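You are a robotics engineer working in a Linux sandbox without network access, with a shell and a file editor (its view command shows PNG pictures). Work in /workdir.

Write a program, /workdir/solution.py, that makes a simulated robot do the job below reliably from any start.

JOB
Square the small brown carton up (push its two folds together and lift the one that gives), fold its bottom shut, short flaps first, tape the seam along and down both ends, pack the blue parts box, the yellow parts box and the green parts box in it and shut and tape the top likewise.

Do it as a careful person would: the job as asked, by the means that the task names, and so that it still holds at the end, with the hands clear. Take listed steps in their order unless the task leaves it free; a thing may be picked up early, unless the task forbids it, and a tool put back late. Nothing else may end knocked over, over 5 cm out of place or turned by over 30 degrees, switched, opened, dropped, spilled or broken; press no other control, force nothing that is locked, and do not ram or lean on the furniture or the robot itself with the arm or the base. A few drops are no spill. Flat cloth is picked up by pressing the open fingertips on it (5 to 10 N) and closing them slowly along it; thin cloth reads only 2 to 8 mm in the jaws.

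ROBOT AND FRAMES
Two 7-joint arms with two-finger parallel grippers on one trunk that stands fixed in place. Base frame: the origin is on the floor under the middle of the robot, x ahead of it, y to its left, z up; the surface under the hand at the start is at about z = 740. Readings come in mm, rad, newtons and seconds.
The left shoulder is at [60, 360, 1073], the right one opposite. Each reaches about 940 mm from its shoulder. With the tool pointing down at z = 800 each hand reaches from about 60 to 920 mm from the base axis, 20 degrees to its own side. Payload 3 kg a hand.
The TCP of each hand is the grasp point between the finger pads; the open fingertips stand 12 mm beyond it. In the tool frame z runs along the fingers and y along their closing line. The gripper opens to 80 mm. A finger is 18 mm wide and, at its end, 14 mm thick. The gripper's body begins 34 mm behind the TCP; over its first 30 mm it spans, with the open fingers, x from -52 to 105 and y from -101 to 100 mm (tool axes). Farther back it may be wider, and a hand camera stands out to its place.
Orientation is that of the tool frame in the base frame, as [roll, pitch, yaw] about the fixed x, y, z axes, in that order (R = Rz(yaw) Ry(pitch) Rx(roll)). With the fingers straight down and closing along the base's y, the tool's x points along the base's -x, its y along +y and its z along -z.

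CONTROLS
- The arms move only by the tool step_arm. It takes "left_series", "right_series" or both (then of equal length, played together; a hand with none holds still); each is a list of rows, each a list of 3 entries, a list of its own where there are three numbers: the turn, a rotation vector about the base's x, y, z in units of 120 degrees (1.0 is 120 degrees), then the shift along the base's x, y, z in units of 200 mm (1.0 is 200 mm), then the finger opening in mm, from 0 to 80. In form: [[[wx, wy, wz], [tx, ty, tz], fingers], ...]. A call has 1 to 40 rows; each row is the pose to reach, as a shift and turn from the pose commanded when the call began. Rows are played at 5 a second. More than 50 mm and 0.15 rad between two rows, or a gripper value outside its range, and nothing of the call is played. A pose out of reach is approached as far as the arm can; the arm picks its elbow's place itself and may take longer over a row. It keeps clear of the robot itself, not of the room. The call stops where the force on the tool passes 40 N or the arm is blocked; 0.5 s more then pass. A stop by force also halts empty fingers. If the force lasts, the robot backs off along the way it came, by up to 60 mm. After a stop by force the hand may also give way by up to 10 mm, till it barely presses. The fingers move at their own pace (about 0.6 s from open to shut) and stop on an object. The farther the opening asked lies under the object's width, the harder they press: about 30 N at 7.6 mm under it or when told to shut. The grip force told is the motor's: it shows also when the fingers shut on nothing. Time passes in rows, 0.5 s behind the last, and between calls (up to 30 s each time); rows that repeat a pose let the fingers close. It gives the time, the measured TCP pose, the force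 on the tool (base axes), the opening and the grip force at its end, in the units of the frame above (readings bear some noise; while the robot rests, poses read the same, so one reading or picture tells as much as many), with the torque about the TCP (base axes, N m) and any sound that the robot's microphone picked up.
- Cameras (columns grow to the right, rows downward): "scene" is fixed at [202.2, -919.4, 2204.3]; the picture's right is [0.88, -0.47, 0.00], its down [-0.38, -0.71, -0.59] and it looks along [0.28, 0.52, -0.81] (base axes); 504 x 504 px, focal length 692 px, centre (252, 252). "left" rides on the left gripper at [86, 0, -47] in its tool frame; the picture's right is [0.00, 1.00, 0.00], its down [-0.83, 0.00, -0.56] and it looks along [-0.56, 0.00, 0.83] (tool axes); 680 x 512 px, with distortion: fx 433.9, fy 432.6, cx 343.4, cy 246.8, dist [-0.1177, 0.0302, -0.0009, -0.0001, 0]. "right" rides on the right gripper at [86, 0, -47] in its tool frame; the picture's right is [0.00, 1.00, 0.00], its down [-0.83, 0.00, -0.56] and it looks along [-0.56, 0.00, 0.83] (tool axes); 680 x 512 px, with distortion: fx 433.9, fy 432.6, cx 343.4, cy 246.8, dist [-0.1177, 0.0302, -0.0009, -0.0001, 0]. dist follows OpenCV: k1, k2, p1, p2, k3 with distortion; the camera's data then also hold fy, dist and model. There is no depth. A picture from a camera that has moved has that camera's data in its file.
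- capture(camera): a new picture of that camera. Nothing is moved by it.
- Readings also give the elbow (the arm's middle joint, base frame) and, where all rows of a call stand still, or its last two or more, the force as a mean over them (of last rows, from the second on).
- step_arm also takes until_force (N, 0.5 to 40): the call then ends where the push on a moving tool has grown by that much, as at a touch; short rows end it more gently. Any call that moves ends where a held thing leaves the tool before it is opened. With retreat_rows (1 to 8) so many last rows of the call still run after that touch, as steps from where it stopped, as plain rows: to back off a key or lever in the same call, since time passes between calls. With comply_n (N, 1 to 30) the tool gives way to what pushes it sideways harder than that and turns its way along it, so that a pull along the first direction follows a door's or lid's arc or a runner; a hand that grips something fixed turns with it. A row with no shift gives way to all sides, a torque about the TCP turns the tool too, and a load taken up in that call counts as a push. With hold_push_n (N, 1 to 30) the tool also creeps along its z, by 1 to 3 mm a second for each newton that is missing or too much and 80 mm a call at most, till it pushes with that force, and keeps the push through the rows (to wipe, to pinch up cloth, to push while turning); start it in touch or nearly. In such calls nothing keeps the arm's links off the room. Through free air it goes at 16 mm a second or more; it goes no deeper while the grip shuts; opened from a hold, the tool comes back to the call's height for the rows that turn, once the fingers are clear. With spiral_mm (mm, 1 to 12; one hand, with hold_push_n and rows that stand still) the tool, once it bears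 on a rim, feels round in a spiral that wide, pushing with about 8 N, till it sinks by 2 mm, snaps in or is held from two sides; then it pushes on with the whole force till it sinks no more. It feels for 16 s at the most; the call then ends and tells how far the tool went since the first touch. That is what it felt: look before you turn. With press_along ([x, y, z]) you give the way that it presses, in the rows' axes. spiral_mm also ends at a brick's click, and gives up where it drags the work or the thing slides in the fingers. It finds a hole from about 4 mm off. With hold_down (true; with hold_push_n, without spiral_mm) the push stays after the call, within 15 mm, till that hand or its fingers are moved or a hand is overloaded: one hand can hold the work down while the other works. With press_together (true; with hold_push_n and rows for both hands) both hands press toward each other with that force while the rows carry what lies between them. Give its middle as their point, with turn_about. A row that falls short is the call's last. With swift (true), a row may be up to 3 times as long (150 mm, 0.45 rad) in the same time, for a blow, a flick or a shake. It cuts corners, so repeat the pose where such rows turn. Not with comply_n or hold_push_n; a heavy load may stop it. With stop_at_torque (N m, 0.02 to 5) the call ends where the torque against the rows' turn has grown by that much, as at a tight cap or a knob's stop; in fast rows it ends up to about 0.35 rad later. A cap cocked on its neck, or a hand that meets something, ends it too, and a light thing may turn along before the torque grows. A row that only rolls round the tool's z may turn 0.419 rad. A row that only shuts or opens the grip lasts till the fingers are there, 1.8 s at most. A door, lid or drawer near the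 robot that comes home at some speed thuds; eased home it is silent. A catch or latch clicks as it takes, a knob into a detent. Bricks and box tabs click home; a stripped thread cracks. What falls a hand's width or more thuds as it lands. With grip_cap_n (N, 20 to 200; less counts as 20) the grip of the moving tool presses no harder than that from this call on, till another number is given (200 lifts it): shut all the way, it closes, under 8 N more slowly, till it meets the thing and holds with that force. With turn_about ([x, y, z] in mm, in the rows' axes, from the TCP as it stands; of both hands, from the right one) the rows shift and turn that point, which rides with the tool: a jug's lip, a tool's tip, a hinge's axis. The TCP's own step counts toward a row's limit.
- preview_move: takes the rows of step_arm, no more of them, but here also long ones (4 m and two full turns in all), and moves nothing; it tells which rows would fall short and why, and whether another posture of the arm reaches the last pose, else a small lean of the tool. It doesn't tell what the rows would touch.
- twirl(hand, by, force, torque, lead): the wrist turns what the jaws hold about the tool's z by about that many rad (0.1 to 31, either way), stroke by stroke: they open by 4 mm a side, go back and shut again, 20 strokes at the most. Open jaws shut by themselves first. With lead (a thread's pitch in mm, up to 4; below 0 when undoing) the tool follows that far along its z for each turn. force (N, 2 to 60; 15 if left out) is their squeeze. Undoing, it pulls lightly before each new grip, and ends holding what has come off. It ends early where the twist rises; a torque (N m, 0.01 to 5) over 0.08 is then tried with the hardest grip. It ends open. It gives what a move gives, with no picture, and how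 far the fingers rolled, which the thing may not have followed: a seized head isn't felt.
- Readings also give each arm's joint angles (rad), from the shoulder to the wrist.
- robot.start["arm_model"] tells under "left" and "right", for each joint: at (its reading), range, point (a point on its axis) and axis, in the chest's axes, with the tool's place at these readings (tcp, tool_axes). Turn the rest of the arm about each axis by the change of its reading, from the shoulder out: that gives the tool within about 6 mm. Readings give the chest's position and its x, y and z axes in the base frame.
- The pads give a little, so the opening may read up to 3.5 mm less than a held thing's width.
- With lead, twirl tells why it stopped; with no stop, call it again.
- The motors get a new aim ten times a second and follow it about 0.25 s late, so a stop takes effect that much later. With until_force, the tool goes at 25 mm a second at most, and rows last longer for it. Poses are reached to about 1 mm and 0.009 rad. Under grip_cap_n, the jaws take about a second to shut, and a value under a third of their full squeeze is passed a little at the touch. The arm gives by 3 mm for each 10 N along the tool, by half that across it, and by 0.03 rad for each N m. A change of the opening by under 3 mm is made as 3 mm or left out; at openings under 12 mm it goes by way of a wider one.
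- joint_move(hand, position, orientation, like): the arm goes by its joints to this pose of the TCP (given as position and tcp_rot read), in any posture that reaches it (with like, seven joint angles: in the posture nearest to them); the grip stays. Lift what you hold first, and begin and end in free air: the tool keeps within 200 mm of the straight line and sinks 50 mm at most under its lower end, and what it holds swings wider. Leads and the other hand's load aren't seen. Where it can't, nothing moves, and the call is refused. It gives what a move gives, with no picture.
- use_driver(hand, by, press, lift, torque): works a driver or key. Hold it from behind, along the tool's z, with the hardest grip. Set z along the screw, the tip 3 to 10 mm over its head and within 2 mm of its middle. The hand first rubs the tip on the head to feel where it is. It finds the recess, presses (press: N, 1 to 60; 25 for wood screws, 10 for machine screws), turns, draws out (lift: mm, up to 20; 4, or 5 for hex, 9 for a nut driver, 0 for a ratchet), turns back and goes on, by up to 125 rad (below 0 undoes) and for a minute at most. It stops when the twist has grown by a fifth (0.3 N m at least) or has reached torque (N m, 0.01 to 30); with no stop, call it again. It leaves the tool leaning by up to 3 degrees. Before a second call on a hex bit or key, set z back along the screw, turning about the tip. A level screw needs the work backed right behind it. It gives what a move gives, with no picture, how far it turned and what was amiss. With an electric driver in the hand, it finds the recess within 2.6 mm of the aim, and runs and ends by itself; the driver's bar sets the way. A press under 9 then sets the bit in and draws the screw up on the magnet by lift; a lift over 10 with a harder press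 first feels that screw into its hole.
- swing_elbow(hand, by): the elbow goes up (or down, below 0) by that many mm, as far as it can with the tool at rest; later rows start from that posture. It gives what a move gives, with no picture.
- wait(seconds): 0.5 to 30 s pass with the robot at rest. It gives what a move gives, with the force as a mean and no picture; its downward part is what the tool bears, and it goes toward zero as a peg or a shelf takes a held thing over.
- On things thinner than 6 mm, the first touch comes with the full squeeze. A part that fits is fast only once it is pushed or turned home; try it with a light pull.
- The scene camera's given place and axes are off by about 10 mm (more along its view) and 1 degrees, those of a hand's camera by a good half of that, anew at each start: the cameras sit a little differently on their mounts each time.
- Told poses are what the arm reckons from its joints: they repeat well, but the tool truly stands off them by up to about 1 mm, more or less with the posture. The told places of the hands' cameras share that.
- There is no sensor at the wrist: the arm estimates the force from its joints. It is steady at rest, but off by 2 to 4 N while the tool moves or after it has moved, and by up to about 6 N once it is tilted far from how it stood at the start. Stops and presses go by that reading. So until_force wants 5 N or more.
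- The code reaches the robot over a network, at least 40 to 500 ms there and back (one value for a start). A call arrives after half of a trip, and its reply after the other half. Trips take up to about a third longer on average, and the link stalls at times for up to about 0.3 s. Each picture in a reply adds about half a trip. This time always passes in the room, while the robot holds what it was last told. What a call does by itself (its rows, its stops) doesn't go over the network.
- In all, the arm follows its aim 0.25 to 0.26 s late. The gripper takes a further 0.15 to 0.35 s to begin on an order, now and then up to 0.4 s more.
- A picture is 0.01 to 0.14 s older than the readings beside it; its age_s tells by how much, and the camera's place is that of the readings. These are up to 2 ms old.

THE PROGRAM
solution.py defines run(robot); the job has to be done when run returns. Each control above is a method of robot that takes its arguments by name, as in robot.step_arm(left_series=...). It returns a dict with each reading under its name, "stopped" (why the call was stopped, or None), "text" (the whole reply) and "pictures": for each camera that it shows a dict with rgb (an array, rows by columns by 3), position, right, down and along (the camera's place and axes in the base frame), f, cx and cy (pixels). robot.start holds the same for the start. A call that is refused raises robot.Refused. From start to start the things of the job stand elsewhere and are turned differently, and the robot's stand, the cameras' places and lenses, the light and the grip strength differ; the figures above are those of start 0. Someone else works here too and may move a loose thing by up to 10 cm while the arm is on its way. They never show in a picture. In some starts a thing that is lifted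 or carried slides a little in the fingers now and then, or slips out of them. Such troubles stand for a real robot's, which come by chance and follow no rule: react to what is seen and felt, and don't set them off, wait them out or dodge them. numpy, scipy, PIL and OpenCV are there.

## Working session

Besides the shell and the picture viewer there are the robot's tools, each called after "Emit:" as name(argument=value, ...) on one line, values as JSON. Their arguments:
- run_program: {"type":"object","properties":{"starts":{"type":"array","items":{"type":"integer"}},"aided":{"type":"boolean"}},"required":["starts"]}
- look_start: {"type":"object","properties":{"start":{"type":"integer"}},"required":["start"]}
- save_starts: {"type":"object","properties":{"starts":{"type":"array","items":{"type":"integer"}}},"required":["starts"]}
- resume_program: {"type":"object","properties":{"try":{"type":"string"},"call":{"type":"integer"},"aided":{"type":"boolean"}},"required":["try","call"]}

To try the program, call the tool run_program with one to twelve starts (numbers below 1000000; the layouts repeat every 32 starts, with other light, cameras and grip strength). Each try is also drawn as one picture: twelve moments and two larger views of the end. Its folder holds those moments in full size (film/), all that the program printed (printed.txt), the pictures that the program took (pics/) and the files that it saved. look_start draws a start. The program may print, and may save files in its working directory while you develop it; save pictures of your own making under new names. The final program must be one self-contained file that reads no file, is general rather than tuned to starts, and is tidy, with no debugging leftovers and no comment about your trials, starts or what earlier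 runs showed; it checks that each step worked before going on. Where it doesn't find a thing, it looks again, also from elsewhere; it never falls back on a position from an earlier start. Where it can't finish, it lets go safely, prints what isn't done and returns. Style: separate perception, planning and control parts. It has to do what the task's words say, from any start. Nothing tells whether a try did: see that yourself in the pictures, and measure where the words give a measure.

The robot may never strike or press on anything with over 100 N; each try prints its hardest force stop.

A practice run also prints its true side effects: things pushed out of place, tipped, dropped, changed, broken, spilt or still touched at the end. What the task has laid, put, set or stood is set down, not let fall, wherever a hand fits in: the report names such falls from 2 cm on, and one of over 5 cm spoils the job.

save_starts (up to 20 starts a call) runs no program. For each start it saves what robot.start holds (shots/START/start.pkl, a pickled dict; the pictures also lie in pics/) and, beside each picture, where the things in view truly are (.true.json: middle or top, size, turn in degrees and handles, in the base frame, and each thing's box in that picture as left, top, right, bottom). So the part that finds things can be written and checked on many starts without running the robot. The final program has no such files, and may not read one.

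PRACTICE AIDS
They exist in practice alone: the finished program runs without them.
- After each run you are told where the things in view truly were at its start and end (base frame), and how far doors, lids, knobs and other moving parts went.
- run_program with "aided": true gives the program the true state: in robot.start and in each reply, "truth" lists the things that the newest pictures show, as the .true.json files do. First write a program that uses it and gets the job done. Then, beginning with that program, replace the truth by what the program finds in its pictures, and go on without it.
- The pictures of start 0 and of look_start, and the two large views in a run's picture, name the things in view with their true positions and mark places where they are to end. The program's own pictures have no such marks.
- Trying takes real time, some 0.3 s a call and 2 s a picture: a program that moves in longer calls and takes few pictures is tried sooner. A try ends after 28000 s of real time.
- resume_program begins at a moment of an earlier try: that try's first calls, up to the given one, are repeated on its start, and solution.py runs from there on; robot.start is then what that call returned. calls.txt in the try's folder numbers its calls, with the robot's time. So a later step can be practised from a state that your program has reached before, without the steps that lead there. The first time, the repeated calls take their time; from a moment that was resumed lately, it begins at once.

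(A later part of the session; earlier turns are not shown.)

```bash
cd /workdir; ls; wc -l src/* dev/*.py dev/*.sh; cat dev/ALL; cat dev/mk2.sh; cat src/1_base.py src/2_ctrl.py
```

```text
__pycache__
dev
pics
runs
shots
solution.py
src
start0
  163 src/1_base.py
   98 src/2_ctrl.py
  278 src/4_plan.py
  331 src/5_job.py
  130 dev/base.py
   54 dev/calib0.py
    3 dev/crop.py
   17 dev/dry.py
   23 dev/e1.py
   19 dev/e2.py
   23 dev/e3.py
   18 dev/e4.py
   24 dev/e5.py
   16 dev/e6.py
   29 dev/e7.py
   45 dev/fake.py
   33 dev/flaps.py
   47 dev/harness.py
   48 dev/kin.py
   26 dev/lay.py
   13 dev/mont.py
   35 dev/plantest.py
   20 dev/trk.py
   57 dev/truth_eyes.py
   70 dev/x1.py
   12 dev/x2.py
    3 dev/mk.sh
    5 dev/mk2.sh
 1640 total
survey clear_table draw_near square prop stand_up fold_short fold_long take_gun tape put_gun turn_over pack('blue',1) pack('yellow',-1) pack('green',0) fold_short fold_long take_gun tape put_gun
#!/bin/bash
# usage: mk2.sh "stage stage ..." [run call]
cd /workdir
{ cat src/1_base.py src/2_ctrl.py ${EYES:-dev/truth_eyes.py} src/4_plan.py src/5_job.py $EXTRA; echo "STAGES = '''$1'''.split()"; if [ -n "$2" ]; then echo "RESUME = ($2, $3)"; else echo "RESUME = None"; fi; cat dev/harness.py; } > solution.py
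python3 -m py_compile solution.py
"""Square up a flat carton, close and tape its bottom, pack three boxes, close and tape its top.

Lengths are in mm, angles in degrees and forces in N, in the robot's base frame unless noted.
The parts of this file: geometry, known shapes, control, perception, planning, the job.
"""
import itertools

import cv2
import numpy as np
from scipy.optimize import least_squares
from scipy.spatial.transform import Rotation

# ======================================================================================
# Geometry
# ======================================================================================

X, Y, Z = np.eye(3)
HANDS = ('left', 'right')


def vec(*values):
    return np.array(values, float)


def unit(v):
    return v / np.linalg.norm(v, axis=-1, keepdims=True)


def sin(degrees):
    return np.sin(np.radians(degrees))


def cos(degrees):
    return np.cos(np.radians(degrees))


def wrap(degrees, period=360):
    return (degrees + period / 2) % period - period / 2


def heading(v):
    return np.degrees(np.arctan2(v[..., 1], v[..., 0]))


def turn(rotvec):
    """The rotation matrix of a rotation vector given in degrees."""
    return Rotation.from_rotvec(rotvec, degrees=True).as_matrix()


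def rotvec_of(matrix):
    return Rotation.from_matrix(matrix).as_rotvec(degrees=True)


TOOL_DOWN = np.diag([-1.0, 1.0, -1.0])


class Pose:
    """A pose of the TCP. From straight down the tool is spun about the vertical, then swung.

    The spin is not wrapped, so that it also says which way round the wrist has to go.
    """

    def __init__(self, p, swing=(0, 0), spin=0):
        self.p, self.swing, self.spin = np.array(p, float), np.array(swing, float), float(spin)
        self.R = turn([*self.swing, 0]) @ turn(self.spin * Z) @ TOOL_DOWN

    @classmethod
    def leaning(cls, p, toward, lean, spin):
        """The fingers point `lean` degrees off straight down, toward the heading `toward`."""
        return cls(p, lean * vec(sin(toward), -cos(toward)), spin)

    @classmethod
    def from_matrix(cls, p, R, spin_near):
        z = R[:, 2]
        bare = cls.leaning(p, heading(z), np.degrees(np.arccos(np.clip(-z[2], -1, 1))), 0)
        spin = heading((TOOL_DOWN @ bare.R.T @ R @ TOOL_DOWN)[:, 0])
        return cls(p, bare.swing, spin_near + wrap(spin - spin_near))

    def __add__(self, shift):
        return Pose(self.p + shift, self.swing, self.spin)

    def blend(self, other, share):
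        return Pose(self.p + share * (other.p - self.p), self.swing + share * (other.swing - self.swing),
                    self.spin + share * (other.spin - self.spin))

    def points(self, local):
        return self.p + np.asarray(local, float) @ self.R.T


class Frame:
    """An upright frame: a place and a turn about the vertical."""

    def __init__(self, p, yaw):
        self.p, self.yaw = np.array(p, float), float(yaw)
        self.R = turn(self.yaw * Z)

    def points(self, local):
        return self.p + np.asarray(local, float) @ self.R.T

    def local(self, points):
        return (np.asarray(points, float) - self.p) @ self.R

    def moved(self, shift=(0, 0, 0), yaw=0):
        return Frame(self.points(shift), self.yaw + yaw)

    def pose(self, point, toward=0, lean=0, spin=0, by=(0, 0, 0)):
        """The pose that brings the tool's point `by` to this frame's `point`."""
        pose = Pose.leaning(self.points(point), toward + self.yaw, lean, spin + self.yaw)
        return pose + -pose.R @ np.asarray(by, float)


class Box(Frame):
    """A parts box as it lies: its frame is in the middle of its underside."""

    def __init__(self, p, yaw, size):
        super().__init__(p, yaw)
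        self.size = size

    def outline(self):
        return self.points(rectangle(self.size[0] / 2, self.size[1] / 2))


def rectangle(x, y):
    """The corners of a level rectangle; x and y are each a half size or a pair of bounds."""
    (x0, x1), (y0, y1) = [v if np.ndim(v) else (-v, v) for v in (x, y)]
    return np.array([(x0, y0, 0), (x1, y0, 0), (x1, y1, 0), (x0, y1, 0)], float)


def along_outline(corners, count):
    shares = np.arange(count)[:, None] / count
    return np.vstack([a + shares * (b - a) for a, b in zip(corners, np.roll(corners, -1, 0))])


# ======================================================================================
# Known shapes
# ======================================================================================

TABLE = 740.0

# The carton. Squared, its frame has x across the seam, y along it and z up, with the origin
# between the hinges of the two upper short flaps.
HALF_LENGTH, HALF_WIDTH, WALL_HEIGHT = 122.0, 86.5, 94.0
FLAP, LONG_HINGE, CARD = 85.0, 4.0, 3.3
RIM_BOTTOM_UP = TABLE + FLAP + LONG_HINGE + WALL_HEIGHT
RIM_UPRIGHT = TABLE + LONG_HINGE + CARD / 2 + WALL_HEIGHT
# Flat or lying, its frame is on the table under the lower wall, with x along the tube.
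LEFT_FOLD, RIGHT_FOLD, SHORT_WALL = 120.0, -291.5, 170.0

BOX = vec(110, 52, 40)
COLOURS = ('blue', 'yellow', 'green')


# Points of the hand and of the held tape gun, in the tool frame.
TIP = vec(0, 0, 12)
TIP_CAMERA_SIDE, TIP_FAR_SIDE = vec(9, 0, 12), vec(-9, 0, 12)
ROLLER = vec(-178, -33, 0)

# The map of what lies on the table.
MAP_ORIGIN, MAP_CELL, MAP_SHAPE = vec(480, -420), 2.0, (280, 450)


def map_cells(points):
    return np.round((points[..., :2] - MAP_ORIGIN) / MAP_CELL).astype(int)


# ======================================================================================
# Control
# ======================================================================================

class Trouble(Exception):
    """A step did not go as it should."""


class Arms:
    """Moves the two hands along poses and keeps the newest readings."""

    def __init__(self, robot):
        self.robot = robot
        self.reading = robot.start
        self.aim = {hand: self.measured(hand, 0) for hand in HANDS}
        self.opening = {hand: 80.0 for hand in HANDS}
        self.sounds = ''

    def measured(self, hand, spin_near=None):
        R = Rotation.from_euler('xyz', self.reading[hand + '_tcp_rot']).as_matrix()
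        spin_near = self.aim[hand].spin if spin_near is None else spin_near
        return Pose.from_matrix(self.reading[hand + '_position'], R, spin_near)

    def force(self, hand):
        return np.array(self.reading[hand + '_contact_force'], float)

    def gap(self, hand):
        return self.reading[hand + '_finger_gap']

    def joints(self, hand):
        return np.array(self.reading[hand + '_joint angles'], float)

    def lag(self, hand):
        """How far what the hand presses on keeps it from its aim."""
        return self.measured(hand).p - self.aim[hand].p

    def move(self, step=45.0, swing=7.5, rest=0, touching=False, **ways):
        """Take each named hand through its way: a list of poses and of finger openings.

        An opening holds from the pose before it on. `step` and `swing` limit a row, `rest`
        adds rows at the end. Unless `touching`, the hands are taken to end in free air.
        """
        options = {key: ways.pop(key) for key in list(ways) if key not in HANDS}
        rows = {hand: self._rows(hand, way, step, swing) for hand, way in ways.items()}
        count = max(map(len, rows.values())) + rest
        rows = {hand: own + own[-1:] * (count - len(own)) for hand, own in rows.items()}
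        for first in range(0, count, 40):
            if self._play({hand: own[first:first + 40] for hand, own in rows.items()}, options):
                return True
        if not touching:
            self.aim.update({hand: self.measured(hand) for hand in rows})
        return False

    def grip(self, hand, opening):
        self.move(**{hand: [opening]}, rest=4, touching=True)
        return self.gap(hand)

    def _rows(self, hand, way, step, swing):
        pose, opening, rows = self.aim[hand], self.opening[hand], []
        for item in way if isinstance(way, list) else [way]:
            if isinstance(item, Pose):
                count = int(np.ceil(max(np.linalg.norm(item.p - pose.p) / step, self._sweep(pose, item) / swing, 1e-6)))
                rows += [(pose.blend(item, (k + 1) / count), opening) for k in range(count)]
                pose = item
            else:
                opening = float(item)
        if not rows or rows[-1][1] != opening:
            rows.append((pose, opening))
        return rows

    @staticmethod
    def _sweep(start, end):
        """The fastest rate of turning on the way from one pose to another, per whole way."""
        turns = [start.blend(end, share).R for share in np.linspace(0, 1, 7)]
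        return 6 * max(np.linalg.norm(rotvec_of(b @ a.T)) for a, b in zip(turns, turns[1:]))

    def _play(self, rows, options):
        """Play one call. True if it ended at a touch that was asked for."""
        series = {hand + '_series': [[(rotvec_of(pose.R @ self.aim[hand].R.T) / 120).tolist(),
                                      ((pose.p - self.aim[hand].p) / 200).tolist(), opening]
                                     for pose, opening in own] for hand, own in rows.items()}
        self.reading = self.robot.step_arm(**series, **options)
        self.sounds += str(self.reading.get('heard') or '')
        short = [key for key in self.reading if 'out of reach' in key]
        halted = self.reading['stopped'] or (short and f'{short[0]}: {self.reading[short[0]]}')
        for hand, own in rows.items():
            pose, self.opening[hand] = own[-1]
            if halted:
                here = self.measured(hand)
                nearest = min([self.aim[hand]] + [row[0] for row in own], key=lambda row: np.linalg.norm(
                    row.p - here.p) + 3 * np.linalg.norm(rotvec_of(row.R @ here.R.T)))
                pose = self.measured(hand, nearest.spin)
            self.aim[hand] = pose
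        if halted and (short or 'until_force' not in options):
            raise Trouble(f'a move was halted ({str(halted)[:160]})')
        return bool(halted)
```

```bash
cd /workdir; cat src/4_plan.py
```

```text
# ======================================================================================
# Planning
# ======================================================================================

STATION_XY, STATION_YAW = (670.0, -210.0), 80.0
PARKED = {'left': Pose((480, 380, 1080), spin=-20), 'right': Pose((480, -480, 1080))}


def station(rim):
    return Frame((*STATION_XY, rim), STATION_YAW)


def drawn_near(flat):
    """Where the flat carton has to lie, with its bottom flaps out over the table's edge."""
    return flat.moved((-max(flat.points((-WALL_HEIGHT / 2, LEFT_FOLD, 0))[0] - 590, 0) / cos(flat.yaw), 0, 0))


def squaring_pose(flat, angle):
    """The right hand's pose that keeps the right fold pressed in while the tube is open by `angle`."""
    inward = np.interp(angle, [2, 8, 12, 30, 41, 60, 90], [15, 15, 11, 11, 6, 5, 5])
    down = np.interp(angle, [2, 41, 90], [3.3, 4, 7])
    return flat.pose((10, -131 - SHORT_WALL * cos(angle) + inward, 18.9 + SHORT_WALL * sin(angle) - down), spin=90)


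def stop_pose(flat, angle):
    """The left hand's pose that backs the left fold, giving room to the rising wall."""
    room = max(0, 39 - 49 / np.tan(np.radians(angle)))
    return flat.pose((-10, LEFT_FOLD + 6 + room, np.interp(angle, [50, 60], [13, 15])), -90, 1.5, -90)


def prop_pose(lying, angle, clear=0.0):
    """The left hand's pose that folds the lying tube's left bottom flap in by `angle`."""
    hinge = vec(-WALL_HEIGHT / 2, HALF_LENGTH, 61)
    face = hinge + 60 * vec(-cos(angle), -sin(angle), 0) + clear * vec(-sin(angle), cos(angle), 0)
    return lying.pose(face + 14 * Y, 0, 86, -180, by=TIP)


def pinch_pose(centre, pitch, yaw, back=0.0):
    """The left hand's pose on the back bottom flap of a tube that is pitched from standing to lying."""
    grasp = vec(HALF_WIDTH, 50, WALL_HEIGHT / 2 + LONG_HINGE + FLAP - 16 + back)
    return Pose.leaning(centre + turn(yaw * Z) @ turn(-pitch * Y) @ grasp, yaw, pitch, yaw - 90)


def short_flap_pose(carton, end, angle, above=0.0):
    """The right hand's pose with its shut fingers on the edge of a short flap."""
    if angle <= 90:
        reach = FLAP + above - np.interp(angle, [15, 40, 60], [4, 1, 0])
        along, up = reach * sin(angle), reach * cos(angle) + CARD / 2 * sin(angle)
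    else:
        along, up = (FLAP - 14) * sin(angle) + 14, (FLAP - 14) * cos(angle) + CARD / 2
    return carton.pose((-25, end * (HALF_LENGTH - along), up), 0, 10, -180, by=TIP_FAR_SIDE)


def short_hold_pose(carton, up):
    """The right hand's pose with an open finger on each short flap, leaning clear of the left long flap."""
    return carton.pose((-11, 0, up + CARD / 2), 0, 28, -180, by=TIP_FAR_SIDE)


def long_flap_pose(carton, side, angle, above=0.0):
    """The left hand's pose with its shut fingers on the edge of a long flap, at the near end."""
    reach = FLAP + above - np.interp(angle, [15, 40, 60], [5, 2, 0])
    across = HALF_WIDTH - (reach - 4) * sin(angle)
    up = LONG_HINGE + reach * cos(angle) + CARD / 2 * sin(angle)
    return carton.pose((side * across, 95, up), -90, 70, -270, by=TIP_FAR_SIDE)


def long_hold_pose(carton, up):
    """The left hand's pose with an open finger on each long flap, at the near end."""
    return carton.pose((0, 88, up + LONG_HINGE + CARD / 2), -90, 70, -270, by=TIP_FAR_SIDE)


def side_hold_pose(carton, up):
    """The left hand's pose on the shut left flap, beside the way of the gun."""
    return carton.pose((62, 30, up + LONG_HINGE + CARD / 2), -180, 55, -180, by=TIP_CAMERA_SIDE)


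# The roller's way: its middle along the seam and up, and the slope of the gun's handle. It leads
# up the far wall, along the seam and down the near wall, and swings wide of the two corners.
# On the walls it goes ever deeper, which keeps the push up as the handle turns in the jaws.
TAPE_START = (-158, -62, 86)
UP_FAR_WALL = [(-128, -62, 86), (-121, -34, 86), (-116, -6, 86)]
OVER_FAR_CORNER = [(-134, -1, 87), (-134, 14, 89), (-126, 22, 90), (-114, 22, 90), (-114, 15, 90)]
SEAM_MIDDLE, SEAM_END = (0, 15, 90), (121, 15, 90)
OVER_NEAR_CORNER = [(131, 21, 88), (144, 19, 80), (146, 10, 45), (144, -2, 30)]
DOWN_NEAR_WALL = [(130, -4, 22), (127, -30, 22), (124, -54, 22)]
TEAR_OFF = [(160, -56, 45), (215, -40, 72)]


def gun_way(carton, marks):
    """The right hand's poses that take the gun's roller through these marks."""
    spots = [vec(*marks[0])]
    for a, b in zip(np.array(marks, float), np.array(marks[1:], float)):
        count = int(np.ceil(max(np.linalg.norm(b[:2] - a[:2]) / (4 if max(a[1], b[1]) < 10 else 7), abs(b[2] - a[2]) / 4)))
        spots += list(np.linspace(a, b, count + 1)[1:])
    return [carton.pose((0, along, up), 0, 90, -90 - slope, by=ROLLER) for along, up, slope in spots]


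CLAMP_DEPTH, CLAMP_LEAN = 61.0, 58.0


def clamp_poses(centre, yaw, rolled, clear, lean):
    """Both hands' poses on the long walls of a carton that has been rolled over by `rolled`.

    Leaning hands bear on the upper edges of their fingertips.
    """
    frame, wall = Frame(centre, yaw), HALF_WIDTH + CARD / 2 + clear
    by, up = (TIP, 0) if lean == 90 else (TIP_CAMERA_SIDE if rolled > 90 else TIP_FAR_SIDE, 9)
    return {'left': frame.pose((wall, 0, up), -180, lean, -180 + rolled, by=by),
            'right': frame.pose((-wall, 0, up), 0, lean, -rolled, by=by)}


def together(steps):
    return {hand: [step[hand] for step in steps] for hand in HANDS}


GRASP_DEPTH, GRASP_OFFSET = 7.0, 7.0
HAND_MIDDLE = 26.5


def grasp_pose(box, spin, above=0.0):
    return Pose(box.p + (box.size[2] - GRASP_DEPTH + above) * Z - GRASP_OFFSET * vec(-cos(spin), -sin(spin), 0), spin=spin)


def packing_pose(carton, along, height, roll=0.0):
    """The right hand's pose in the open carton, which it nearly fills; `height` is over the table."""
    return carton.pose((HAND_MIDDLE, along, TABLE + height - carton.p[2]), 90, roll, 0)


def drag_pose(hand, box, point, above):
    """A pose with the shut fingers on top of a box, leaning as far as it takes to reach the box."""
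    out = box.p - SHOULDERS[hand]
    lean = np.interp(np.hypot(*out[:2]), [740, 905], [8, 40])
    frame = Frame(point + (box.size[2] + above) * Z, heading(out))
    return frame.pose((0, 0, 0), 0, lean, -180 if hand == 'left' else 180, by=TIP_FAR_SIDE)


SHOULDERS = {'left': vec(60, 360, 0), 'right': vec(60, -360, 0)}
MIDDLE_SPIN = {'left': -59.0, 'right': 59.0}
UPRIGHT_REACH, LEANING_REACH = 778.0, 915.0
HAND_OUTLINE = np.array([(x, side * y, 0) for x, y in ((-105, 30), (-70, 30), (-29, 102), (29, 102), (52, 45), (0, 60))
                         for side in (1, -1)], float) + GRASP_OFFSET * X
FINGER_MARKS = np.array([(x, side * y, 0) for x in (-16, 0, 16) for y in (35, 46) for side in (1, -1)], float)


class Room:
    """How far places on the table are from a set of outlines."""

    def __init__(self, outlines, taken=None):
        free = np.ones(MAP_SHAPE, np.uint8) if taken is None else (~taken).astype(np.uint8)
        for outline in outlines:
            cv2.fillConvexPoly(free, map_cells(outline)[:, ::-1].astype(np.int32), 0)
        self.distance = MAP_CELL * np.minimum(cv2.distanceTransform(free, cv2.DIST_L2, 3), 100)

    def around(self, places, yaws, shape):
        """The room left round the points of a shape that is put at each place with each yaw."""
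        c, s = cos(yaws)[..., None], sin(yaws)[..., None]
        turned = np.stack([c * shape[:, 0] - s * shape[:, 1], s * shape[:, 0] + c * shape[:, 1]], -1)
        cells = np.clip(map_cells(places[..., None, :2] + turned), 0, np.subtract(MAP_SHAPE, 1))
        return self.distance[cells[..., 0], cells[..., 1]].min(-1)


class BoxPlanner:
    """Finds the fewest drags and lifts that get the parts boxes to where the hands can take them.

    `lying` and `standing` are the outlines of what is low and what is tall on the table now,
    `needed` those of the room that later steps need, and `later` that of the carton to be packed.
    """

    def __init__(self, clutter, lying, standing, needed, later):
        behind, brink = rectangle((905, 1200), 900), rectangle((0, 552), 900)
        self.clutter, self.fixed = clutter, [*lying, *standing, brink]
        self.tall, self.tall_later = Room([*standing, behind]), Room([later, behind])
        self.needed, self.known = Room(needed), {}
        self.places = np.array([(x, y, TABLE) for x in range(584, 880, 12) for y in range(-150, 340, 12)], float)

    def spins(self, hand, places, yaws, tall):
        """The spin with which the hand can take a box from above; not a number where it cannot."""
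        out = places - SHOULDERS[hand]
        middle = heading(out) + MIDDLE_SPIN[hand]
        first = middle + wrap(yaws - middle, 180)
        spins = np.full(np.shape(first), np.nan)
        for spin in (first - np.copysign(180, first - middle), first):
            fits = (abs(spin - middle) < 148) & (tall.around(places, spin, HAND_OUTLINE) > 10)
            spins = np.where(fits & (np.hypot(out[..., 0], out[..., 1]) < UPRIGHT_REACH), spin, spins)
        return spins

    def steps_left(self, places, yaws, size):
        """How many more moves a box at each place needs before the right hand can pack it."""
        can = lambda hand, tall: ~np.isnan(self.spins(hand, places, yaws, tall))
        aside = self.needed.around(places, yaws, along_outline(rectangle(*size[:2] / 2), 5)) > 4
        return np.select([aside & can('right', self.tall_later), aside & can('left', self.tall_later),
                          can('left', self.tall) | can('right', self.tall)], [0, 1, 2], 3)

    def room(self, boxes, colour):
        return Room(self.fixed + [box.outline() for other, box in boxes.items() if other != colour], self.clutter)

    def fingers_fit(self, boxes, colour):
        box = boxes[colour]
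        others = Room([other.outline() for name, other in boxes.items() if name != colour], self.clutter)
        return others.around(box.p, np.array(box.yaw), FINGER_MARKS) > 4

    def need(self, boxes, colour):
        box = boxes[colour]
        steps = int(self.steps_left(box.p, np.array(box.yaw), box.size))
        return steps if self.fingers_fit(boxes, colour) else max(steps, 2)

    def prospects(self, yaw, size):
        """For a box with this yaw at each of the places: the steps left, and the hands that can put it there."""
        key = round(yaw), size[1]
            yaws = np.full(len(self.places), yaw)
            shifted = [self.places + 8 * way for way in (X, -X, Y, -Y)]
            self.known[key] = (np.max([self.steps_left(places, yaws, size) for places in shifted], 0),
                               {hand: ~np.isnan(self.spins(hand, self.places, yaws, self.tall)) for hand in HANDS})

    def some_move(self, boxes, colour, liking):
        """The best move of one box, as (cost, kind, hand, the box afterwards), given a liking for one direction."""
        box, room, places = boxes[colour], self.room(boxes, colour), self.places
        outline = along_outline(rectangle(*box.size[:2] / 2), 6)
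        reach = lambda hand, p: np.linalg.norm((p - SHOULDERS[hand])[..., :2], axis=-1)
        takers = [hand for hand in HANDS if not np.isnan(self.spins(hand, box.p, np.array(box.yaw), self.tall))]
        if takers and self.fingers_fit(boxes, colour):
            options = [('lift', hand, yaw, self.prospects(yaw, box.size)[1][hand])
                       for hand in takers for yaw in np.arange(0.0, 180, 30)]
        else:
            way = box.p + np.linspace(0.1, 1, 8)[:, None, None] * (places - box.p)
            squeeze = min(9, room.around(box.p, np.array(box.yaw), outline) - 3)
            free = room.around(way, np.array(box.yaw), outline).min(0) > max(squeeze, 1)
            options = [('drag', hand, box.yaw, free & (reach(hand, places) < max(reach(hand, box.p), UPRIGHT_REACH)))
                       for hand in HANDS if reach(hand, box.p) < LEANING_REACH]
        found = []
        for kind, hand, yaw, fits in options:
            gaps = room.around(places, np.array(yaw), outline)
            cost = np.where(fits & (gaps > 11), np.interp(gaps, [11, 25, 45], [1.9, 1.25, 1]), np.inf)
            cramped = room.around(places, np.array(yaw), FINGER_MARKS) < 8
            rank = cost + self.prospects(yaw, box.size)[0] + cramped + (places - box.p) @ liking
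            best = rank.argmin()
            found.append((rank[best], (cost[best], kind, hand, Box(places[best], yaw, box.size))))
        rank, move = min(found, key=lambda entry: entry[0], default=(np.inf, None))
        return move if np.isfinite(rank) else None

    def plan(self, boxes, allowed):
        """Moves, as (colour, kind, hand, box), after which no box needs more steps than it is allowed."""
        dice, best, least = np.random.default_rng(0), None, 14.0
        for attempt in range(400):
            state, moves, spent = dict(boxes), [], 0.0
            for _ in range(12):
                needs = {colour: self.need(state, colour) for colour in state}
                over = [colour for colour, most in allowed.items() if needs[colour] > most]
                if not over and spent + 0.4 * sum(needs.values()) < least:
                    best, least = moves, spent + 0.4 * sum(needs.values())
                if not over or spent + len(over) > least:
                    break
                colour = dice.choice(over if dice.random() < 0.65 else list(state))
                move = self.some_move(state, colour, np.append(dice.normal(0, 1 / 300, 2), 0))
                if move:
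                    state[colour], spent = move[3], spent + move[0]
                    moves.append((colour, *move[1:]))
            if best is not None and attempt >= 20 * len(best):
                return best
        raise Trouble('there is no way to get the parts boxes within reach')


def clearing_planner(clutter, flat):
    """The planner for the time when the carton still lies flat."""
    near, carton = drawn_near(flat), station(TABLE)
    outline = rectangle(138, (RIGHT_FOLD, LEFT_FOLD))
    needed = [near.points(rectangle((-250, 25), (0, 190))), near.points(rectangle((0, 150), (0, 150))),
              carton.points(rectangle(HALF_WIDTH + 25, HALF_LENGTH + 35))]
    return BoxPlanner(clutter, [flat.points(outline)], [], needed, carton.points(rectangle(HALF_WIDTH + 8, HALF_LENGTH + 8)))


def packing_planner(clutter, carton):
    outline = carton.points(rectangle(HALF_WIDTH + 4, HALF_LENGTH + 4))
    return BoxPlanner(clutter, [], [outline], [], outline)
```

```bash
cd /workdir; cat src/5_job.py; cat dev/truth_eyes.py
```

```text
# ======================================================================================
# The job
# ======================================================================================

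class Job:
    def __init__(self, robot):
        self.arms = Arms(robot)
        self.eyes = Eyes(robot)
        self.carton = None
        self.gun = None

    def look(self, *hands, tag=''):
        return [self.eyes.picture(hand, tag) for hand in hands]

    def survey(self):
        stops = [(Pose((500, 110, 1080), spin=0), Pose((500, -260, 1080))),
                 (Pose((560, 40, 1030), spin=25), Pose((520, -520, 1080), spin=10)),
                 (Pose((520, 280, 1070), spin=-30), Pose((600, -340, 1040), spin=-50)),
                 (Pose((640, 240, 1060), spin=-85), Pose((650, -520, 1060), spin=75)),
                 (Pose.leaning((690, 170, 1040), -30, 15, -140), Pose.leaning((720, -420, 1040), 20, 15, 135)),
                 (Pose.leaning((690, 90, 1050), 0, 34, -180), Pose.leaning((690, -300, 1050), 0, 34, 180))]
        views = []
        for left, right in stops:
            self.arms.move(left=left, right=right)
            views += self.look('left', 'right', tag='survey')
        self.carton = self.eyes.flat(views, None)
        self.gun = self.eyes.gun(views, None)
        self.boxes = self.eyes.boxes(views, {})
        self.clutter = self.eyes.clutter(views)

    def draw_near(self):
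        arms, flat = self.arms, self.carton
        pull = -flat.local(drawn_near(flat).p)[0]
        spot = lambda back, up: flat.pose((-back, -85, 13.3 + up), by=TIP)
        self.hover('right', spot(0, 150))
        self.carton = flat = self.eyes.flat(self.look('right', tag='flat'), flat)
        if pull > 15:
            arms.move(right=spot(0, 15))
            arms.move(right=spot(0, -6), step=6, rest=1, touching=True)
            arms.move(right=[spot(pull + 2, -6)], step=10, rest=1, touching=True)
            arms.move(right=spot(pull, 150))
            self.carton = self.eyes.flat(self.look('right', tag='flat'), flat.moved((-pull, 0, 0)))

    def square(self):
        arms, flat = self.arms, self.carton
        left, right = stop_pose(flat, 2) + 11 * flat.R[:, 1], squaring_pose(flat, 2) + -26 * flat.R[:, 1]
        arms.move(left=[12, left + 90 * Z], right=[30, right + 90 * Z])
        self.carton = flat = self.eyes.flat(self.look('left', 'right', tag='flat'), flat)
        left, right = stop_pose(flat, 2) + 11 * flat.R[:, 1], squaring_pose(flat, 2) + -26 * flat.R[:, 1]
        arms.move(left=[left + 30 * Z, left], right=[right + 30 * Z, right], step=20)
        arms.move(left=stop_pose(flat, 2), right=squaring_pose(flat, 2), step=4, rest=2, touching=True)
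        self.note('pressed')
        for angles in ([3, 4, 5, 6.5, 8, 10, 12, 15], np.arange(18, 91, 3), [93, 95, 92, 89.5]):
            arms.move(left=[stop_pose(flat, a) for a in angles], right=[squaring_pose(flat, a) for a in angles], touching=True)
            self.note(f'square {angles[-1]}')

    def prop(self):
        arms, lying = self.arms, self.carton
        arms.move(left=[lying.pose((-20, 200, 130), spin=-90), 0, lying.pose((-130, 200, 200), 20, 50, -130),
                        prop_pose(lying, 0, 15) + vec(-50, 0, 60), prop_pose(lying, 0, 15)])
        arms.move(left=[prop_pose(lying, a, -3) for a in range(0, 91, 6)], step=6, rest=2, touching=True)
        self.note('propped')
        arms.move(left=[prop_pose(lying, 60, 10), prop_pose(lying, 30, 25), lying.pose((-200, 80, 70), 0, 86, -180),
                        lying.pose((-230, 50, 190), 0, 88, -180)], step=20)
        corner = arms.aim['right']
        arms.move(right=[corner + 9 * Z, corner + vec(0, -15, 45)], step=5)
        arms.move(right=[80, Pose(lying.points((-60, -220, 330)), spin=lying.yaw + 55)])
        self.carton = self.eyes.lying(self.look('left', 'right', tag='lying'), lying)

    def stand_up(self):
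        arms, lying = self.arms, self.carton
        centre, yaw = lying.points((0, 0, HALF_WIDTH + CARD / 2)), lying.yaw
        arms.move(left=[40, pinch_pose(centre, 90, yaw, 75)], right=PARKED['right'])
        self.look('left', tag='lying')
        arms.move(left=pinch_pose(centre, 90, yaw), step=15)
        arms.grip('left', 0)
        self.note('pinched')
        aloft, goal = vec(560, -190, 935), station(RIM_BOTTOM_UP).p - WALL_HEIGHT / 2 * Z
        way = [pinch_pose(centre + 70 * Z, 90, yaw), pinch_pose(aloft, 90, yaw)]
        way += [pinch_pose(aloft, 90 * (1 - t), yaw + (STATION_YAW - yaw) * t) for t in np.linspace(0, 1, 22)]
        arms.move(left=way + [pinch_pose(goal + 50 * Z, 0, STATION_YAW)], step=20)
        self.note('aloft')
        arms.move(left=pinch_pose(goal + 1 * Z, 0, STATION_YAW), step=8, touching=True)
        self.note('set')
        arms.grip('left', 30)
        arms.move(left=[pinch_pose(goal, 0, STATION_YAW, 45), Pose((500, 50, 1120), spin=-20)])
        self.carton = station(RIM_BOTTOM_UP)

    def view_carton(self, tag):
        carton = self.carton
        self.arms.move(right=[self.arms.aim['right'] + max(carton.p[2] + 150 - self.arms.aim['right'].p[2], 0) * Z, carton.pose((-40, 0, 210), 0, 45, -180), carton.pose((-60, 0, 270), 0, 55, -180)])
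        self.carton = self.eyes.standing(self.look('right', tag=tag), carton)
        return self.carton

    def fold_short(self):
        arms = self.arms
        arms.move(left=self.high_way('left', PARKED['left']))
        for end in (-1, 1):
            carton = self.view_carton('open')
            arms.move(right=[0, short_flap_pose(carton, end, 0, 70), short_flap_pose(carton, end, 0, 15)])
            arms.move(right=short_flap_pose(carton, end, 0), step=5, rest=1, touching=True)
            self.note('on edge')
            arms.move(right=[short_flap_pose(carton, end, a) for a in range(4, 121, 4)], rest=2, touching=True)
            self.note('bent')
            arms.move(right=arms.aim['right'] + 140 * Z, step=15)

    def fold_long(self):
        arms = self.arms
        carton = self.view_carton('shorts')
        arms.move(right=[80, short_hold_pose(carton, 110)],
                  left=[0, Pose((490, 120, 1100), spin=-20), Pose.leaning((470, 0, 1100), 20, 45, -120), long_flap_pose(carton, 1, 0, 40) + 70 * carton.R[:, 1]])
        arms.move(right=short_hold_pose(carton, -2), step=10, rest=1, touching=True)
        self.note('shorts held')
        arms.move(left=[long_flap_pose(carton, 1, 0, 40), long_flap_pose(carton, 1, 0, 15)])
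        arms.move(left=long_flap_pose(carton, 1, 0), step=5, rest=1, touching=True)
        arms.move(left=[long_flap_pose(carton, 1, a) for a in range(3, 61, 3)], rest=1, touching=True)
        self.note('long 60')
        away = -carton.R[:, 0]
        arms.move(right=[short_hold_pose(carton, 20) + 8 * away, short_hold_pose(carton, 130) + 20 * away], step=12)
        arms.move(left=[long_flap_pose(carton, 1, a) for a in range(63, 91, 3)], rest=2, touching=True)
        self.note('long 90')
        pressed = arms.aim['left']
        arms.move(left=[pressed + (50 * Z - 15 * away), pressed + (110 * Z - 15 * away)], step=15)
        carton = self.view_carton('long1')
        arms.move(left=[long_flap_pose(carton, -1, 0, 30), long_flap_pose(carton, -1, 0, 15)])
        arms.move(left=long_flap_pose(carton, -1, 0), step=5, rest=1, touching=True)
        arms.move(left=[long_flap_pose(carton, -1, a) for a in range(3, 91, 3)], rest=2, touching=True)
        self.note('long 90')
        pressed = arms.aim['left']
        arms.move(left=[pressed + (40 * Z + 15 * away), pressed + (80 * Z + 15 * away), 80, long_hold_pose(carton, 90)], step=15)
        self.carton = carton = self.eyes.standing(self.look('left', 'right', tag='long2'), carton)
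        arms.move(left=long_hold_pose(carton, 75))
        arms.move(left=long_hold_pose(carton, -13), step=6, rest=2, touching=True)
        self.note('longs held')
        self.carton = self.eyes.standing(self.look('right', tag='shut'), carton)

    def take_gun(self):
        arms, gun = self.arms, self.gun
        arms.move(right=[Pose((600, -430, 1080), spin=-20), 60, gun.pose((0, 0, 170))])
        self.gun = gun = self.eyes.gun(self.look('right', tag='gun'), gun)
        arms.move(right=[gun.pose((0, 0, 60)), gun.pose((0, 0, 0))], step=25)
        arms.grip('right', 0)
        self.look('right', tag='gripped')
        arms.move(right=[gun.pose((0, 0, 80)), Pose((580, -500, 1000))], step=25)
        self.note('gun')

    def roll(self, *marks):
        arms = self.arms
        arms.sounds = ''
        arms.move(right=gun_way(self.carton, [self.mark, *marks]), rest=1, touching=True)
        self.mark = marks[-1]
        self.note(f'roll {self.mark} {arms.sounds}', self.carton)

    def tape(self):
        arms, carton = self.arms, self.carton
        self.mark = TAPE_START
        start = gun_way(carton, [TAPE_START])[0]
        arms.move(right=[Pose.leaning((680, -420, 1120), 80, 60, -55), start + 130 * Z, start], step=25, swing=5, rest=1)
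        self.note('start', carton)
        self.look('left', 'right', tag='tape')
        self.roll(UP_FAR_WALL[0])
        self.roll(*UP_FAR_WALL[1:])
        self.roll(*OVER_FAR_CORNER)
        self.roll(SEAM_MIDDLE)
        self.look('left', tag='tape')
        arms.move(left=long_hold_pose(carton, 30) + 30 * carton.R[:, 1], step=10)
        arms.move(left=[Pose.leaning(carton.points((170, 130, 110)), 0, 25, -150), side_hold_pose(carton, 70), side_hold_pose(carton, 15)])
        self.look('left', tag='tape')
        arms.move(left=side_hold_pose(carton, -12), step=5, rest=1, touching=True)
        self.roll(SEAM_END)
        self.roll(*OVER_NEAR_CORNER, DOWN_NEAR_WALL[0])
        self.roll(*DOWN_NEAR_WALL[1:])
        self.roll(*TEAR_OFF)
        arms.sounds = ''
        arms.move(right=[arms.aim['right'] + vec(0, -60, 130), Pose.leaning((520, -440, 1130), 80, 50, -70), Pose((580, -500, 1000))], step=30, swing=6)
        self.note('off ' + arms.sounds)
        arms.move(left=[side_hold_pose(carton, 20), side_hold_pose(carton, 120) + 60 * carton.R[:, 0]], step=15)

    def put_gun(self):
        arms, gun = self.arms, self.gun
        arms.move(right=[gun.pose((0, 0, 80)), gun.pose((0, 0, 15))], step=30, swing=6)
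        arms.move(right=gun.pose((0, 0, -1)), step=4, rest=1, touching=True)
        self.note('gun down')
        arms.grip('right', 60)
        arms.move(right=gun.pose((0, 0, 170)))
        self.gun = self.eyes.gun(self.look('right', tag='gun'), gun)

    def turn_over(self):
        arms, carton = self.arms, self.carton
        centre = carton.p - CLAMP_DEPTH * Z
        wide = clamp_poses(centre + 130 * Z, carton.yaw, 0, 70, CLAMP_LEAN)
        arms.move(left=[80, wide['left']], right=[80, Pose((620, -450, 1080)), wide['right']])
        self.carton = carton = self.eyes.standing(self.look('left', 'right', tag='taped'), carton)
        centre, yaw, goal = carton.p - CLAMP_DEPTH * Z, carton.yaw, station(RIM_UPRIGHT)
        arms.move(**together([clamp_poses(centre + up * Z, yaw, 0, clear, CLAMP_LEAN) for up, clear in ((40, 35), (0, 12))]), step=20)
        arms.move(**clamp_poses(centre, yaw, 0, -4, CLAMP_LEAN), step=3, rest=2, touching=True)
        self.note('clamped', carton)
        aloft, down = vec(*goal.p[:2], 940), goal.p + (CLAMP_DEPTH - WALL_HEIGHT) * Z
        steps = [clamp_poses(centre + t * (aloft - centre), yaw + t * (goal.yaw - yaw), 0, -4, np.interp(t, [0.2, 1], [CLAMP_LEAN, 90]))
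                 for t in np.linspace(0, 1, 11)[1:]]
        arms.move(**together(steps), rest=1, touching=True)
        self.note('aloft', carton)
        for angles in (range(5, 91, 5), range(95, 181, 5)):
            arms.move(**together([clamp_poses(aloft, goal.yaw, rolled, -4, 90) for rolled in angles]), rest=1, touching=True)
            self.note('rolled', carton)
            self.look('scene', tag='flip')
        steps = [clamp_poses(aloft + t * (down + 15 * Z - aloft), goal.yaw, 180, -4, np.interp(t, [0, 0.7], [90, CLAMP_LEAN]))
                 for t in np.linspace(0, 1, 13)[1:]]
        arms.move(**together(steps), rest=1, touching=True)
        self.note('low', carton)
        self.look('scene', tag='flip')
        arms.move(**clamp_poses(down - 1 * Z, goal.yaw, 180, -4, CLAMP_LEAN), step=3, rest=1, touching=True)
        self.note('down', carton)
        arms.move(**clamp_poses(down, goal.yaw, 180, 15, CLAMP_LEAN), step=4)
        arms.move(**together([clamp_poses(down + up * Z, goal.yaw, 180, clear, CLAMP_LEAN) for up, clear in ((50, 45), (210, 70))]))
        self.carton = self.eyes.standing(self.look('left', 'right', tag='upright'), goal)
        arms.move(left=PARKED['left'], right=Pose((600, -380, 1100), spin=-60))

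    def see_boxes(self, *hands):
        self.boxes = self.eyes.boxes(self.look(*hands, tag='boxes'), self.boxes)

    def hover(self, hand, pose):
        """Bring a hand over its work by a high way, with the other one parked."""
        arms, other = self.arms, HANDS[1 - HANDS.index(hand)]
        if np.linalg.norm(arms.aim[other].p - PARKED[other].p) > 10:
            arms.move(**{other: self.high_way(other, PARKED[other])})
        arms.move(**{hand: self.high_way(hand, pose)})

    def high_way(self, hand, pose):
        here = self.arms.aim[hand]
        return [here + max(self.headroom - here.p[2], 0) * Z, pose + max(self.headroom - pose.p[2], 0) * Z, pose]

    def pick(self, hand, colour, planner):
        arms, box = self.arms, self.boxes[colour]
        spin = float(planner.spins(hand, box.p, np.array(box.yaw), planner.tall))
        self.hover(hand, grasp_pose(box, spin, 130))
        self.see_boxes(hand)
        box = self.boxes[colour]
        spin += wrap(box.yaw - spin, 180)
        arms.move(**{hand: [box.size[1] + 14, grasp_pose(box, spin, 40)]})
        arms.move(**{hand: grasp_pose(box, spin)}, step=12, rest=1)
        arms.grip(hand, 0)
        self.note('picked')

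    def lift_box(self, colour, hand, goal, planner):
        arms = self.arms
        self.pick(hand, colour, planner)
        spin = float(planner.spins(hand, goal.p, np.array(goal.yaw), planner.tall))
        start, end = arms.aim[hand], grasp_pose(goal, spin)
        between = [start.blend(end, share) for share in np.linspace(0, 1, 20)]
        cramped = min(planner.tall.around(pose.p, np.array(pose.spin), HAND_OUTLINE) for pose in between) < 3
        up = (self.headroom - start.p[2] if cramped else 60) * Z
        arms.move(**{hand: [start + up, end + up, end + 12 * Z]}, step=30)
        self.look(hand, tag='held')
        arms.move(**{hand: end + -0.5 * Z}, step=4, rest=1, touching=True)
        self.note('set')
        arms.grip(hand, goal.size[1] + 14)
        arms.move(**{hand: end + 130 * Z})
        self.boxes[colour] = goal
        self.see_boxes(hand)

    def drag_box(self, colour, hand, goal):
        arms, box = self.arms, self.boxes[colour]
        arms.opening[hand] = 0.0
        self.hover(hand, drag_pose(hand, box, box.p, 110) + -40 * unit(vec(*(box.p - SHOULDERS[hand])[:2], 0)))
        self.see_boxes(hand)
        box = self.boxes[colour]
        back = 6 * unit(box.p - goal.p)
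        arms.move(**{hand: drag_pose(hand, box, box.p + back, 12)}, step=30)
        arms.move(**{hand: drag_pose(hand, box, box.p + back, -3)}, step=4, rest=1, touching=True)
        self.note('on box')
        arms.move(**{hand: drag_pose(hand, box, goal.p + 0.7 * back, -3)}, step=9, rest=1, touching=True)
        self.note('dragged')
        arms.move(**{hand: drag_pose(hand, box, goal.p, 110)}, step=30)
        self.boxes[colour] = goal
        self.see_boxes(hand)
        self.note(f'goal {goal.p} {goal.yaw:.0f}')

    def arrange(self, planner, allowed):
        for _ in range(4):
            moves = planner.plan(self.boxes, allowed)
            if not moves:
                return
            self.note(str([(m[0], m[1], m[2], m[3].p[:2].round().tolist()) for m in moves]))
            for colour, kind, hand, goal in moves:
                if kind == 'drag':
                    self.drag_box(colour, hand, goal)
                else:
                    self.lift_box(colour, hand, goal, planner)
        raise Trouble('the parts boxes do not stay where they are put')

    def clear_table(self):
        self.headroom = 900
        self.arrange(clearing_planner(self.clutter, self.carton), dict.fromkeys(COLOURS, 1))
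        self.headroom = 1000

    def pack(self, colour, end):
        arms = self.arms
        planner = packing_planner(self.clutter, self.carton)
        self.arrange(planner, {colour: 0})
        self.pick('right', colour, planner)
        size, carton = self.boxes.pop(colour).size, self.carton
        rest = CARD + size[2] - GRASP_DEPTH + 4 * abs(end)
        arms.move(right=self.high_way('right', packing_pose(carton, 10 * end, 275, 9 * end)), step=30)
        arms.move(left=Pose.leaning(carton.points((250, 60, 230)), -100, 25, -100))
        self.carton = carton = self.eyes.standing(self.look('left', 'right', tag='pack'), carton)
        arms.move(right=packing_pose(carton, 10 * end, 240, 9 * end))
        arms.move(right=[packing_pose(carton, 10 * end, 110, 9 * end), packing_pose(carton, 20 * end, rest + 12, 9 * end)], step=10, rest=1, touching=True)
        self.note('inside', carton)
        arms.move(right=packing_pose(carton, 20 * end, rest - 0.5, 9 * end), step=3, rest=1, touching=True)
        self.note('laid', carton)
        arms.grip('right', size[1] + 14)
        self.look('left', 'right', 'scene', tag='inside')
        arms.move(right=packing_pose(carton, 14 * end, rest + 38, 6 * end), step=10, touching=True)
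        if end:
            low = rest + 6
            arms.move(right=[0, packing_pose(carton, -20 * end, rest + 38, -9 * end)], step=8, swing=4, rest=2, touching=True)
            arms.move(right=packing_pose(carton, -20 * end, low, -9 * end), step=8, touching=True)
            self.note('beside', carton)
            way = [packing_pose(carton, 0, low), packing_pose(carton, 8 * end, low)]
            way += [item for opening in range(10, 81, 10) for item in (opening, way[-1])]
            arms.move(right=way, step=5, swing=3, rest=2, touching=True)
            self.note('pushed', carton)
            self.look('right', tag='inside')
        arms.move(right=[packing_pose(carton, 0, rest + 45), packing_pose(carton, 0, 270)], step=20)
        self.carton = self.eyes.standing(self.look('left', 'right', tag='packed'), carton)

    def note(self, *a):
        pass

import pickle, os, time
np.set_printoptions(precision=1, suppress=True, linewidth=170)
def things_of(views):
    T = {}
    for v in views:
        for x in (v['truth'] if isinstance(v, dict) else v.truth) or []: T[x['name'].replace('small brown carton', 'C').strip()] = x
    return T
def true_front(T):
    if 'C' in T and T['C']['tilt'] < 20: return Frame((*T['C']['centre'][:2], TABLE), T['C']['yaw'] + 90)
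    if 'C inside' in T:
        yaw = T['C inside']['yaw'] + 90
        return Frame(vec(*T['C inside']['top'][:2], TABLE) + 45 * vec(cos(yaw), sin(yaw), 0), yaw)
def true_standing(T, guess):
    got = []; ax = []
    for n, x in T.items():
        if 'flap' in n and n.startswith('C '):
            long = 'front' in n or 'back' in n
            got.append((long, guess.local(x['pivot'])))
            if long: ax.append(wrap(heading(x['axis']) - guess.yaw - 90, 180))
    if not got: return None
    yaw = np.mean(ax) if ax else 0.0
    R = turn(yaw * Z)
    c = [p - R @ (np.sign(p[0]) * HALF_WIDTH * X if long else np.sign(p[1]) * HALF_LENGTH * Y) for long, p in got]
    by = {}
    for (long, p), cc in zip(got, c): by[long, np.sign(p[0 if long else 1])] = R.T @ cc
    both = lambda k: [by[k, s] for s in (1, -1) if (k, s) in by]
    L, S = both(True), both(False)
    m = np.mean(L, 0) if len(L) == 2 else np.mean(S, 0) if len(S) == 2 else vec((L or S)[0][0], (S or L)[0][1], 0)
    return guess.moved(R @ vec(m[0], m[1], 0), yaw)
def true_gun(T):
    if 'red tape gun' in T:
        g = T['red tape gun']; return Frame(g['handles'][0], g['yaw']).moved((57, 0, 0))
def flaps_text(T):
    ab = lambda n: ''.join(w[0] for w in n.split()[1:])
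    return ' '.join(f"{ab(n)}={x['now']:.0f}" for n, x in sorted(T.items()) if 'now' in x and abs(x['now']) > 0.5 and n != 'C back wall')
def fr(f): return 'None' if f is None else f'{f.p} {f.yaw:.1f}'
class Eyes:
    def __init__(s, robot): s.robot = robot
    def picture(s, cam, tag=''):
        r = s.robot.capture(camera=cam); d = dict(pic=r['pictures'][cam], truth=r.get('truth'), cam=cam, tag=tag)
        pickle.dump(d, open(f'v{s.robot.n:03d}_{tag}_{cam[0]}.pkl', 'wb')); cv2.imwrite(f'v{s.robot.n:03d}_{tag}_{cam[0]}.png', d['pic']['rgb'][..., ::-1])
        return d
    def out(s, kind, f, guess, T): print(f'   SEE {kind} {fr(f)} {flaps_text(T)}'); return f or guess
    def flat(s, views, guess): T = things_of(views); return s.out('flat', true_front(T), guess, T)
    def lying(s, views, guess): T = things_of(views); return s.out('lying', true_front(T), guess, T)
    def standing(s, views, guess): T = things_of(views); guess.p[2] < 880 and s.boxes(views, {}); return s.out('standing', true_standing(T, guess), guess, T)
    def gun(s, views, guess): T = things_of(views); return s.out('gun', true_gun(T), guess, {})
    def boxes(s, views, guess):
        T = things_of(views); out = dict(guess)
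        for c in COLOURS:
            b = T.get(c + ' parts box')
            if b and (c in guess or not guess): out[c] = Box((*b['centre'][:2], TABLE), b['yaw'], BOX)
        print('   SEE boxes', *[f"{c[0]}{T[c + ' parts box']['centre']} {T[c + ' parts box']['yaw']:.0f} t{T[c + ' parts box'].get('tilt')}" for c in COLOURS if c + ' parts box' in T]); return out
    def clutter(s, views):
        return Room([Frame(x['centre'], x.get('yaw', 0)).points(rectangle(x['size'][0] / 2, x['size'][1] / 2)) for n, x in things_of(views).items()
                     if 'centre' in x and 'size' in x and n[:1] != 'C' and 'parts box' not in n and max(x['size']) < 400]).distance == 0
```

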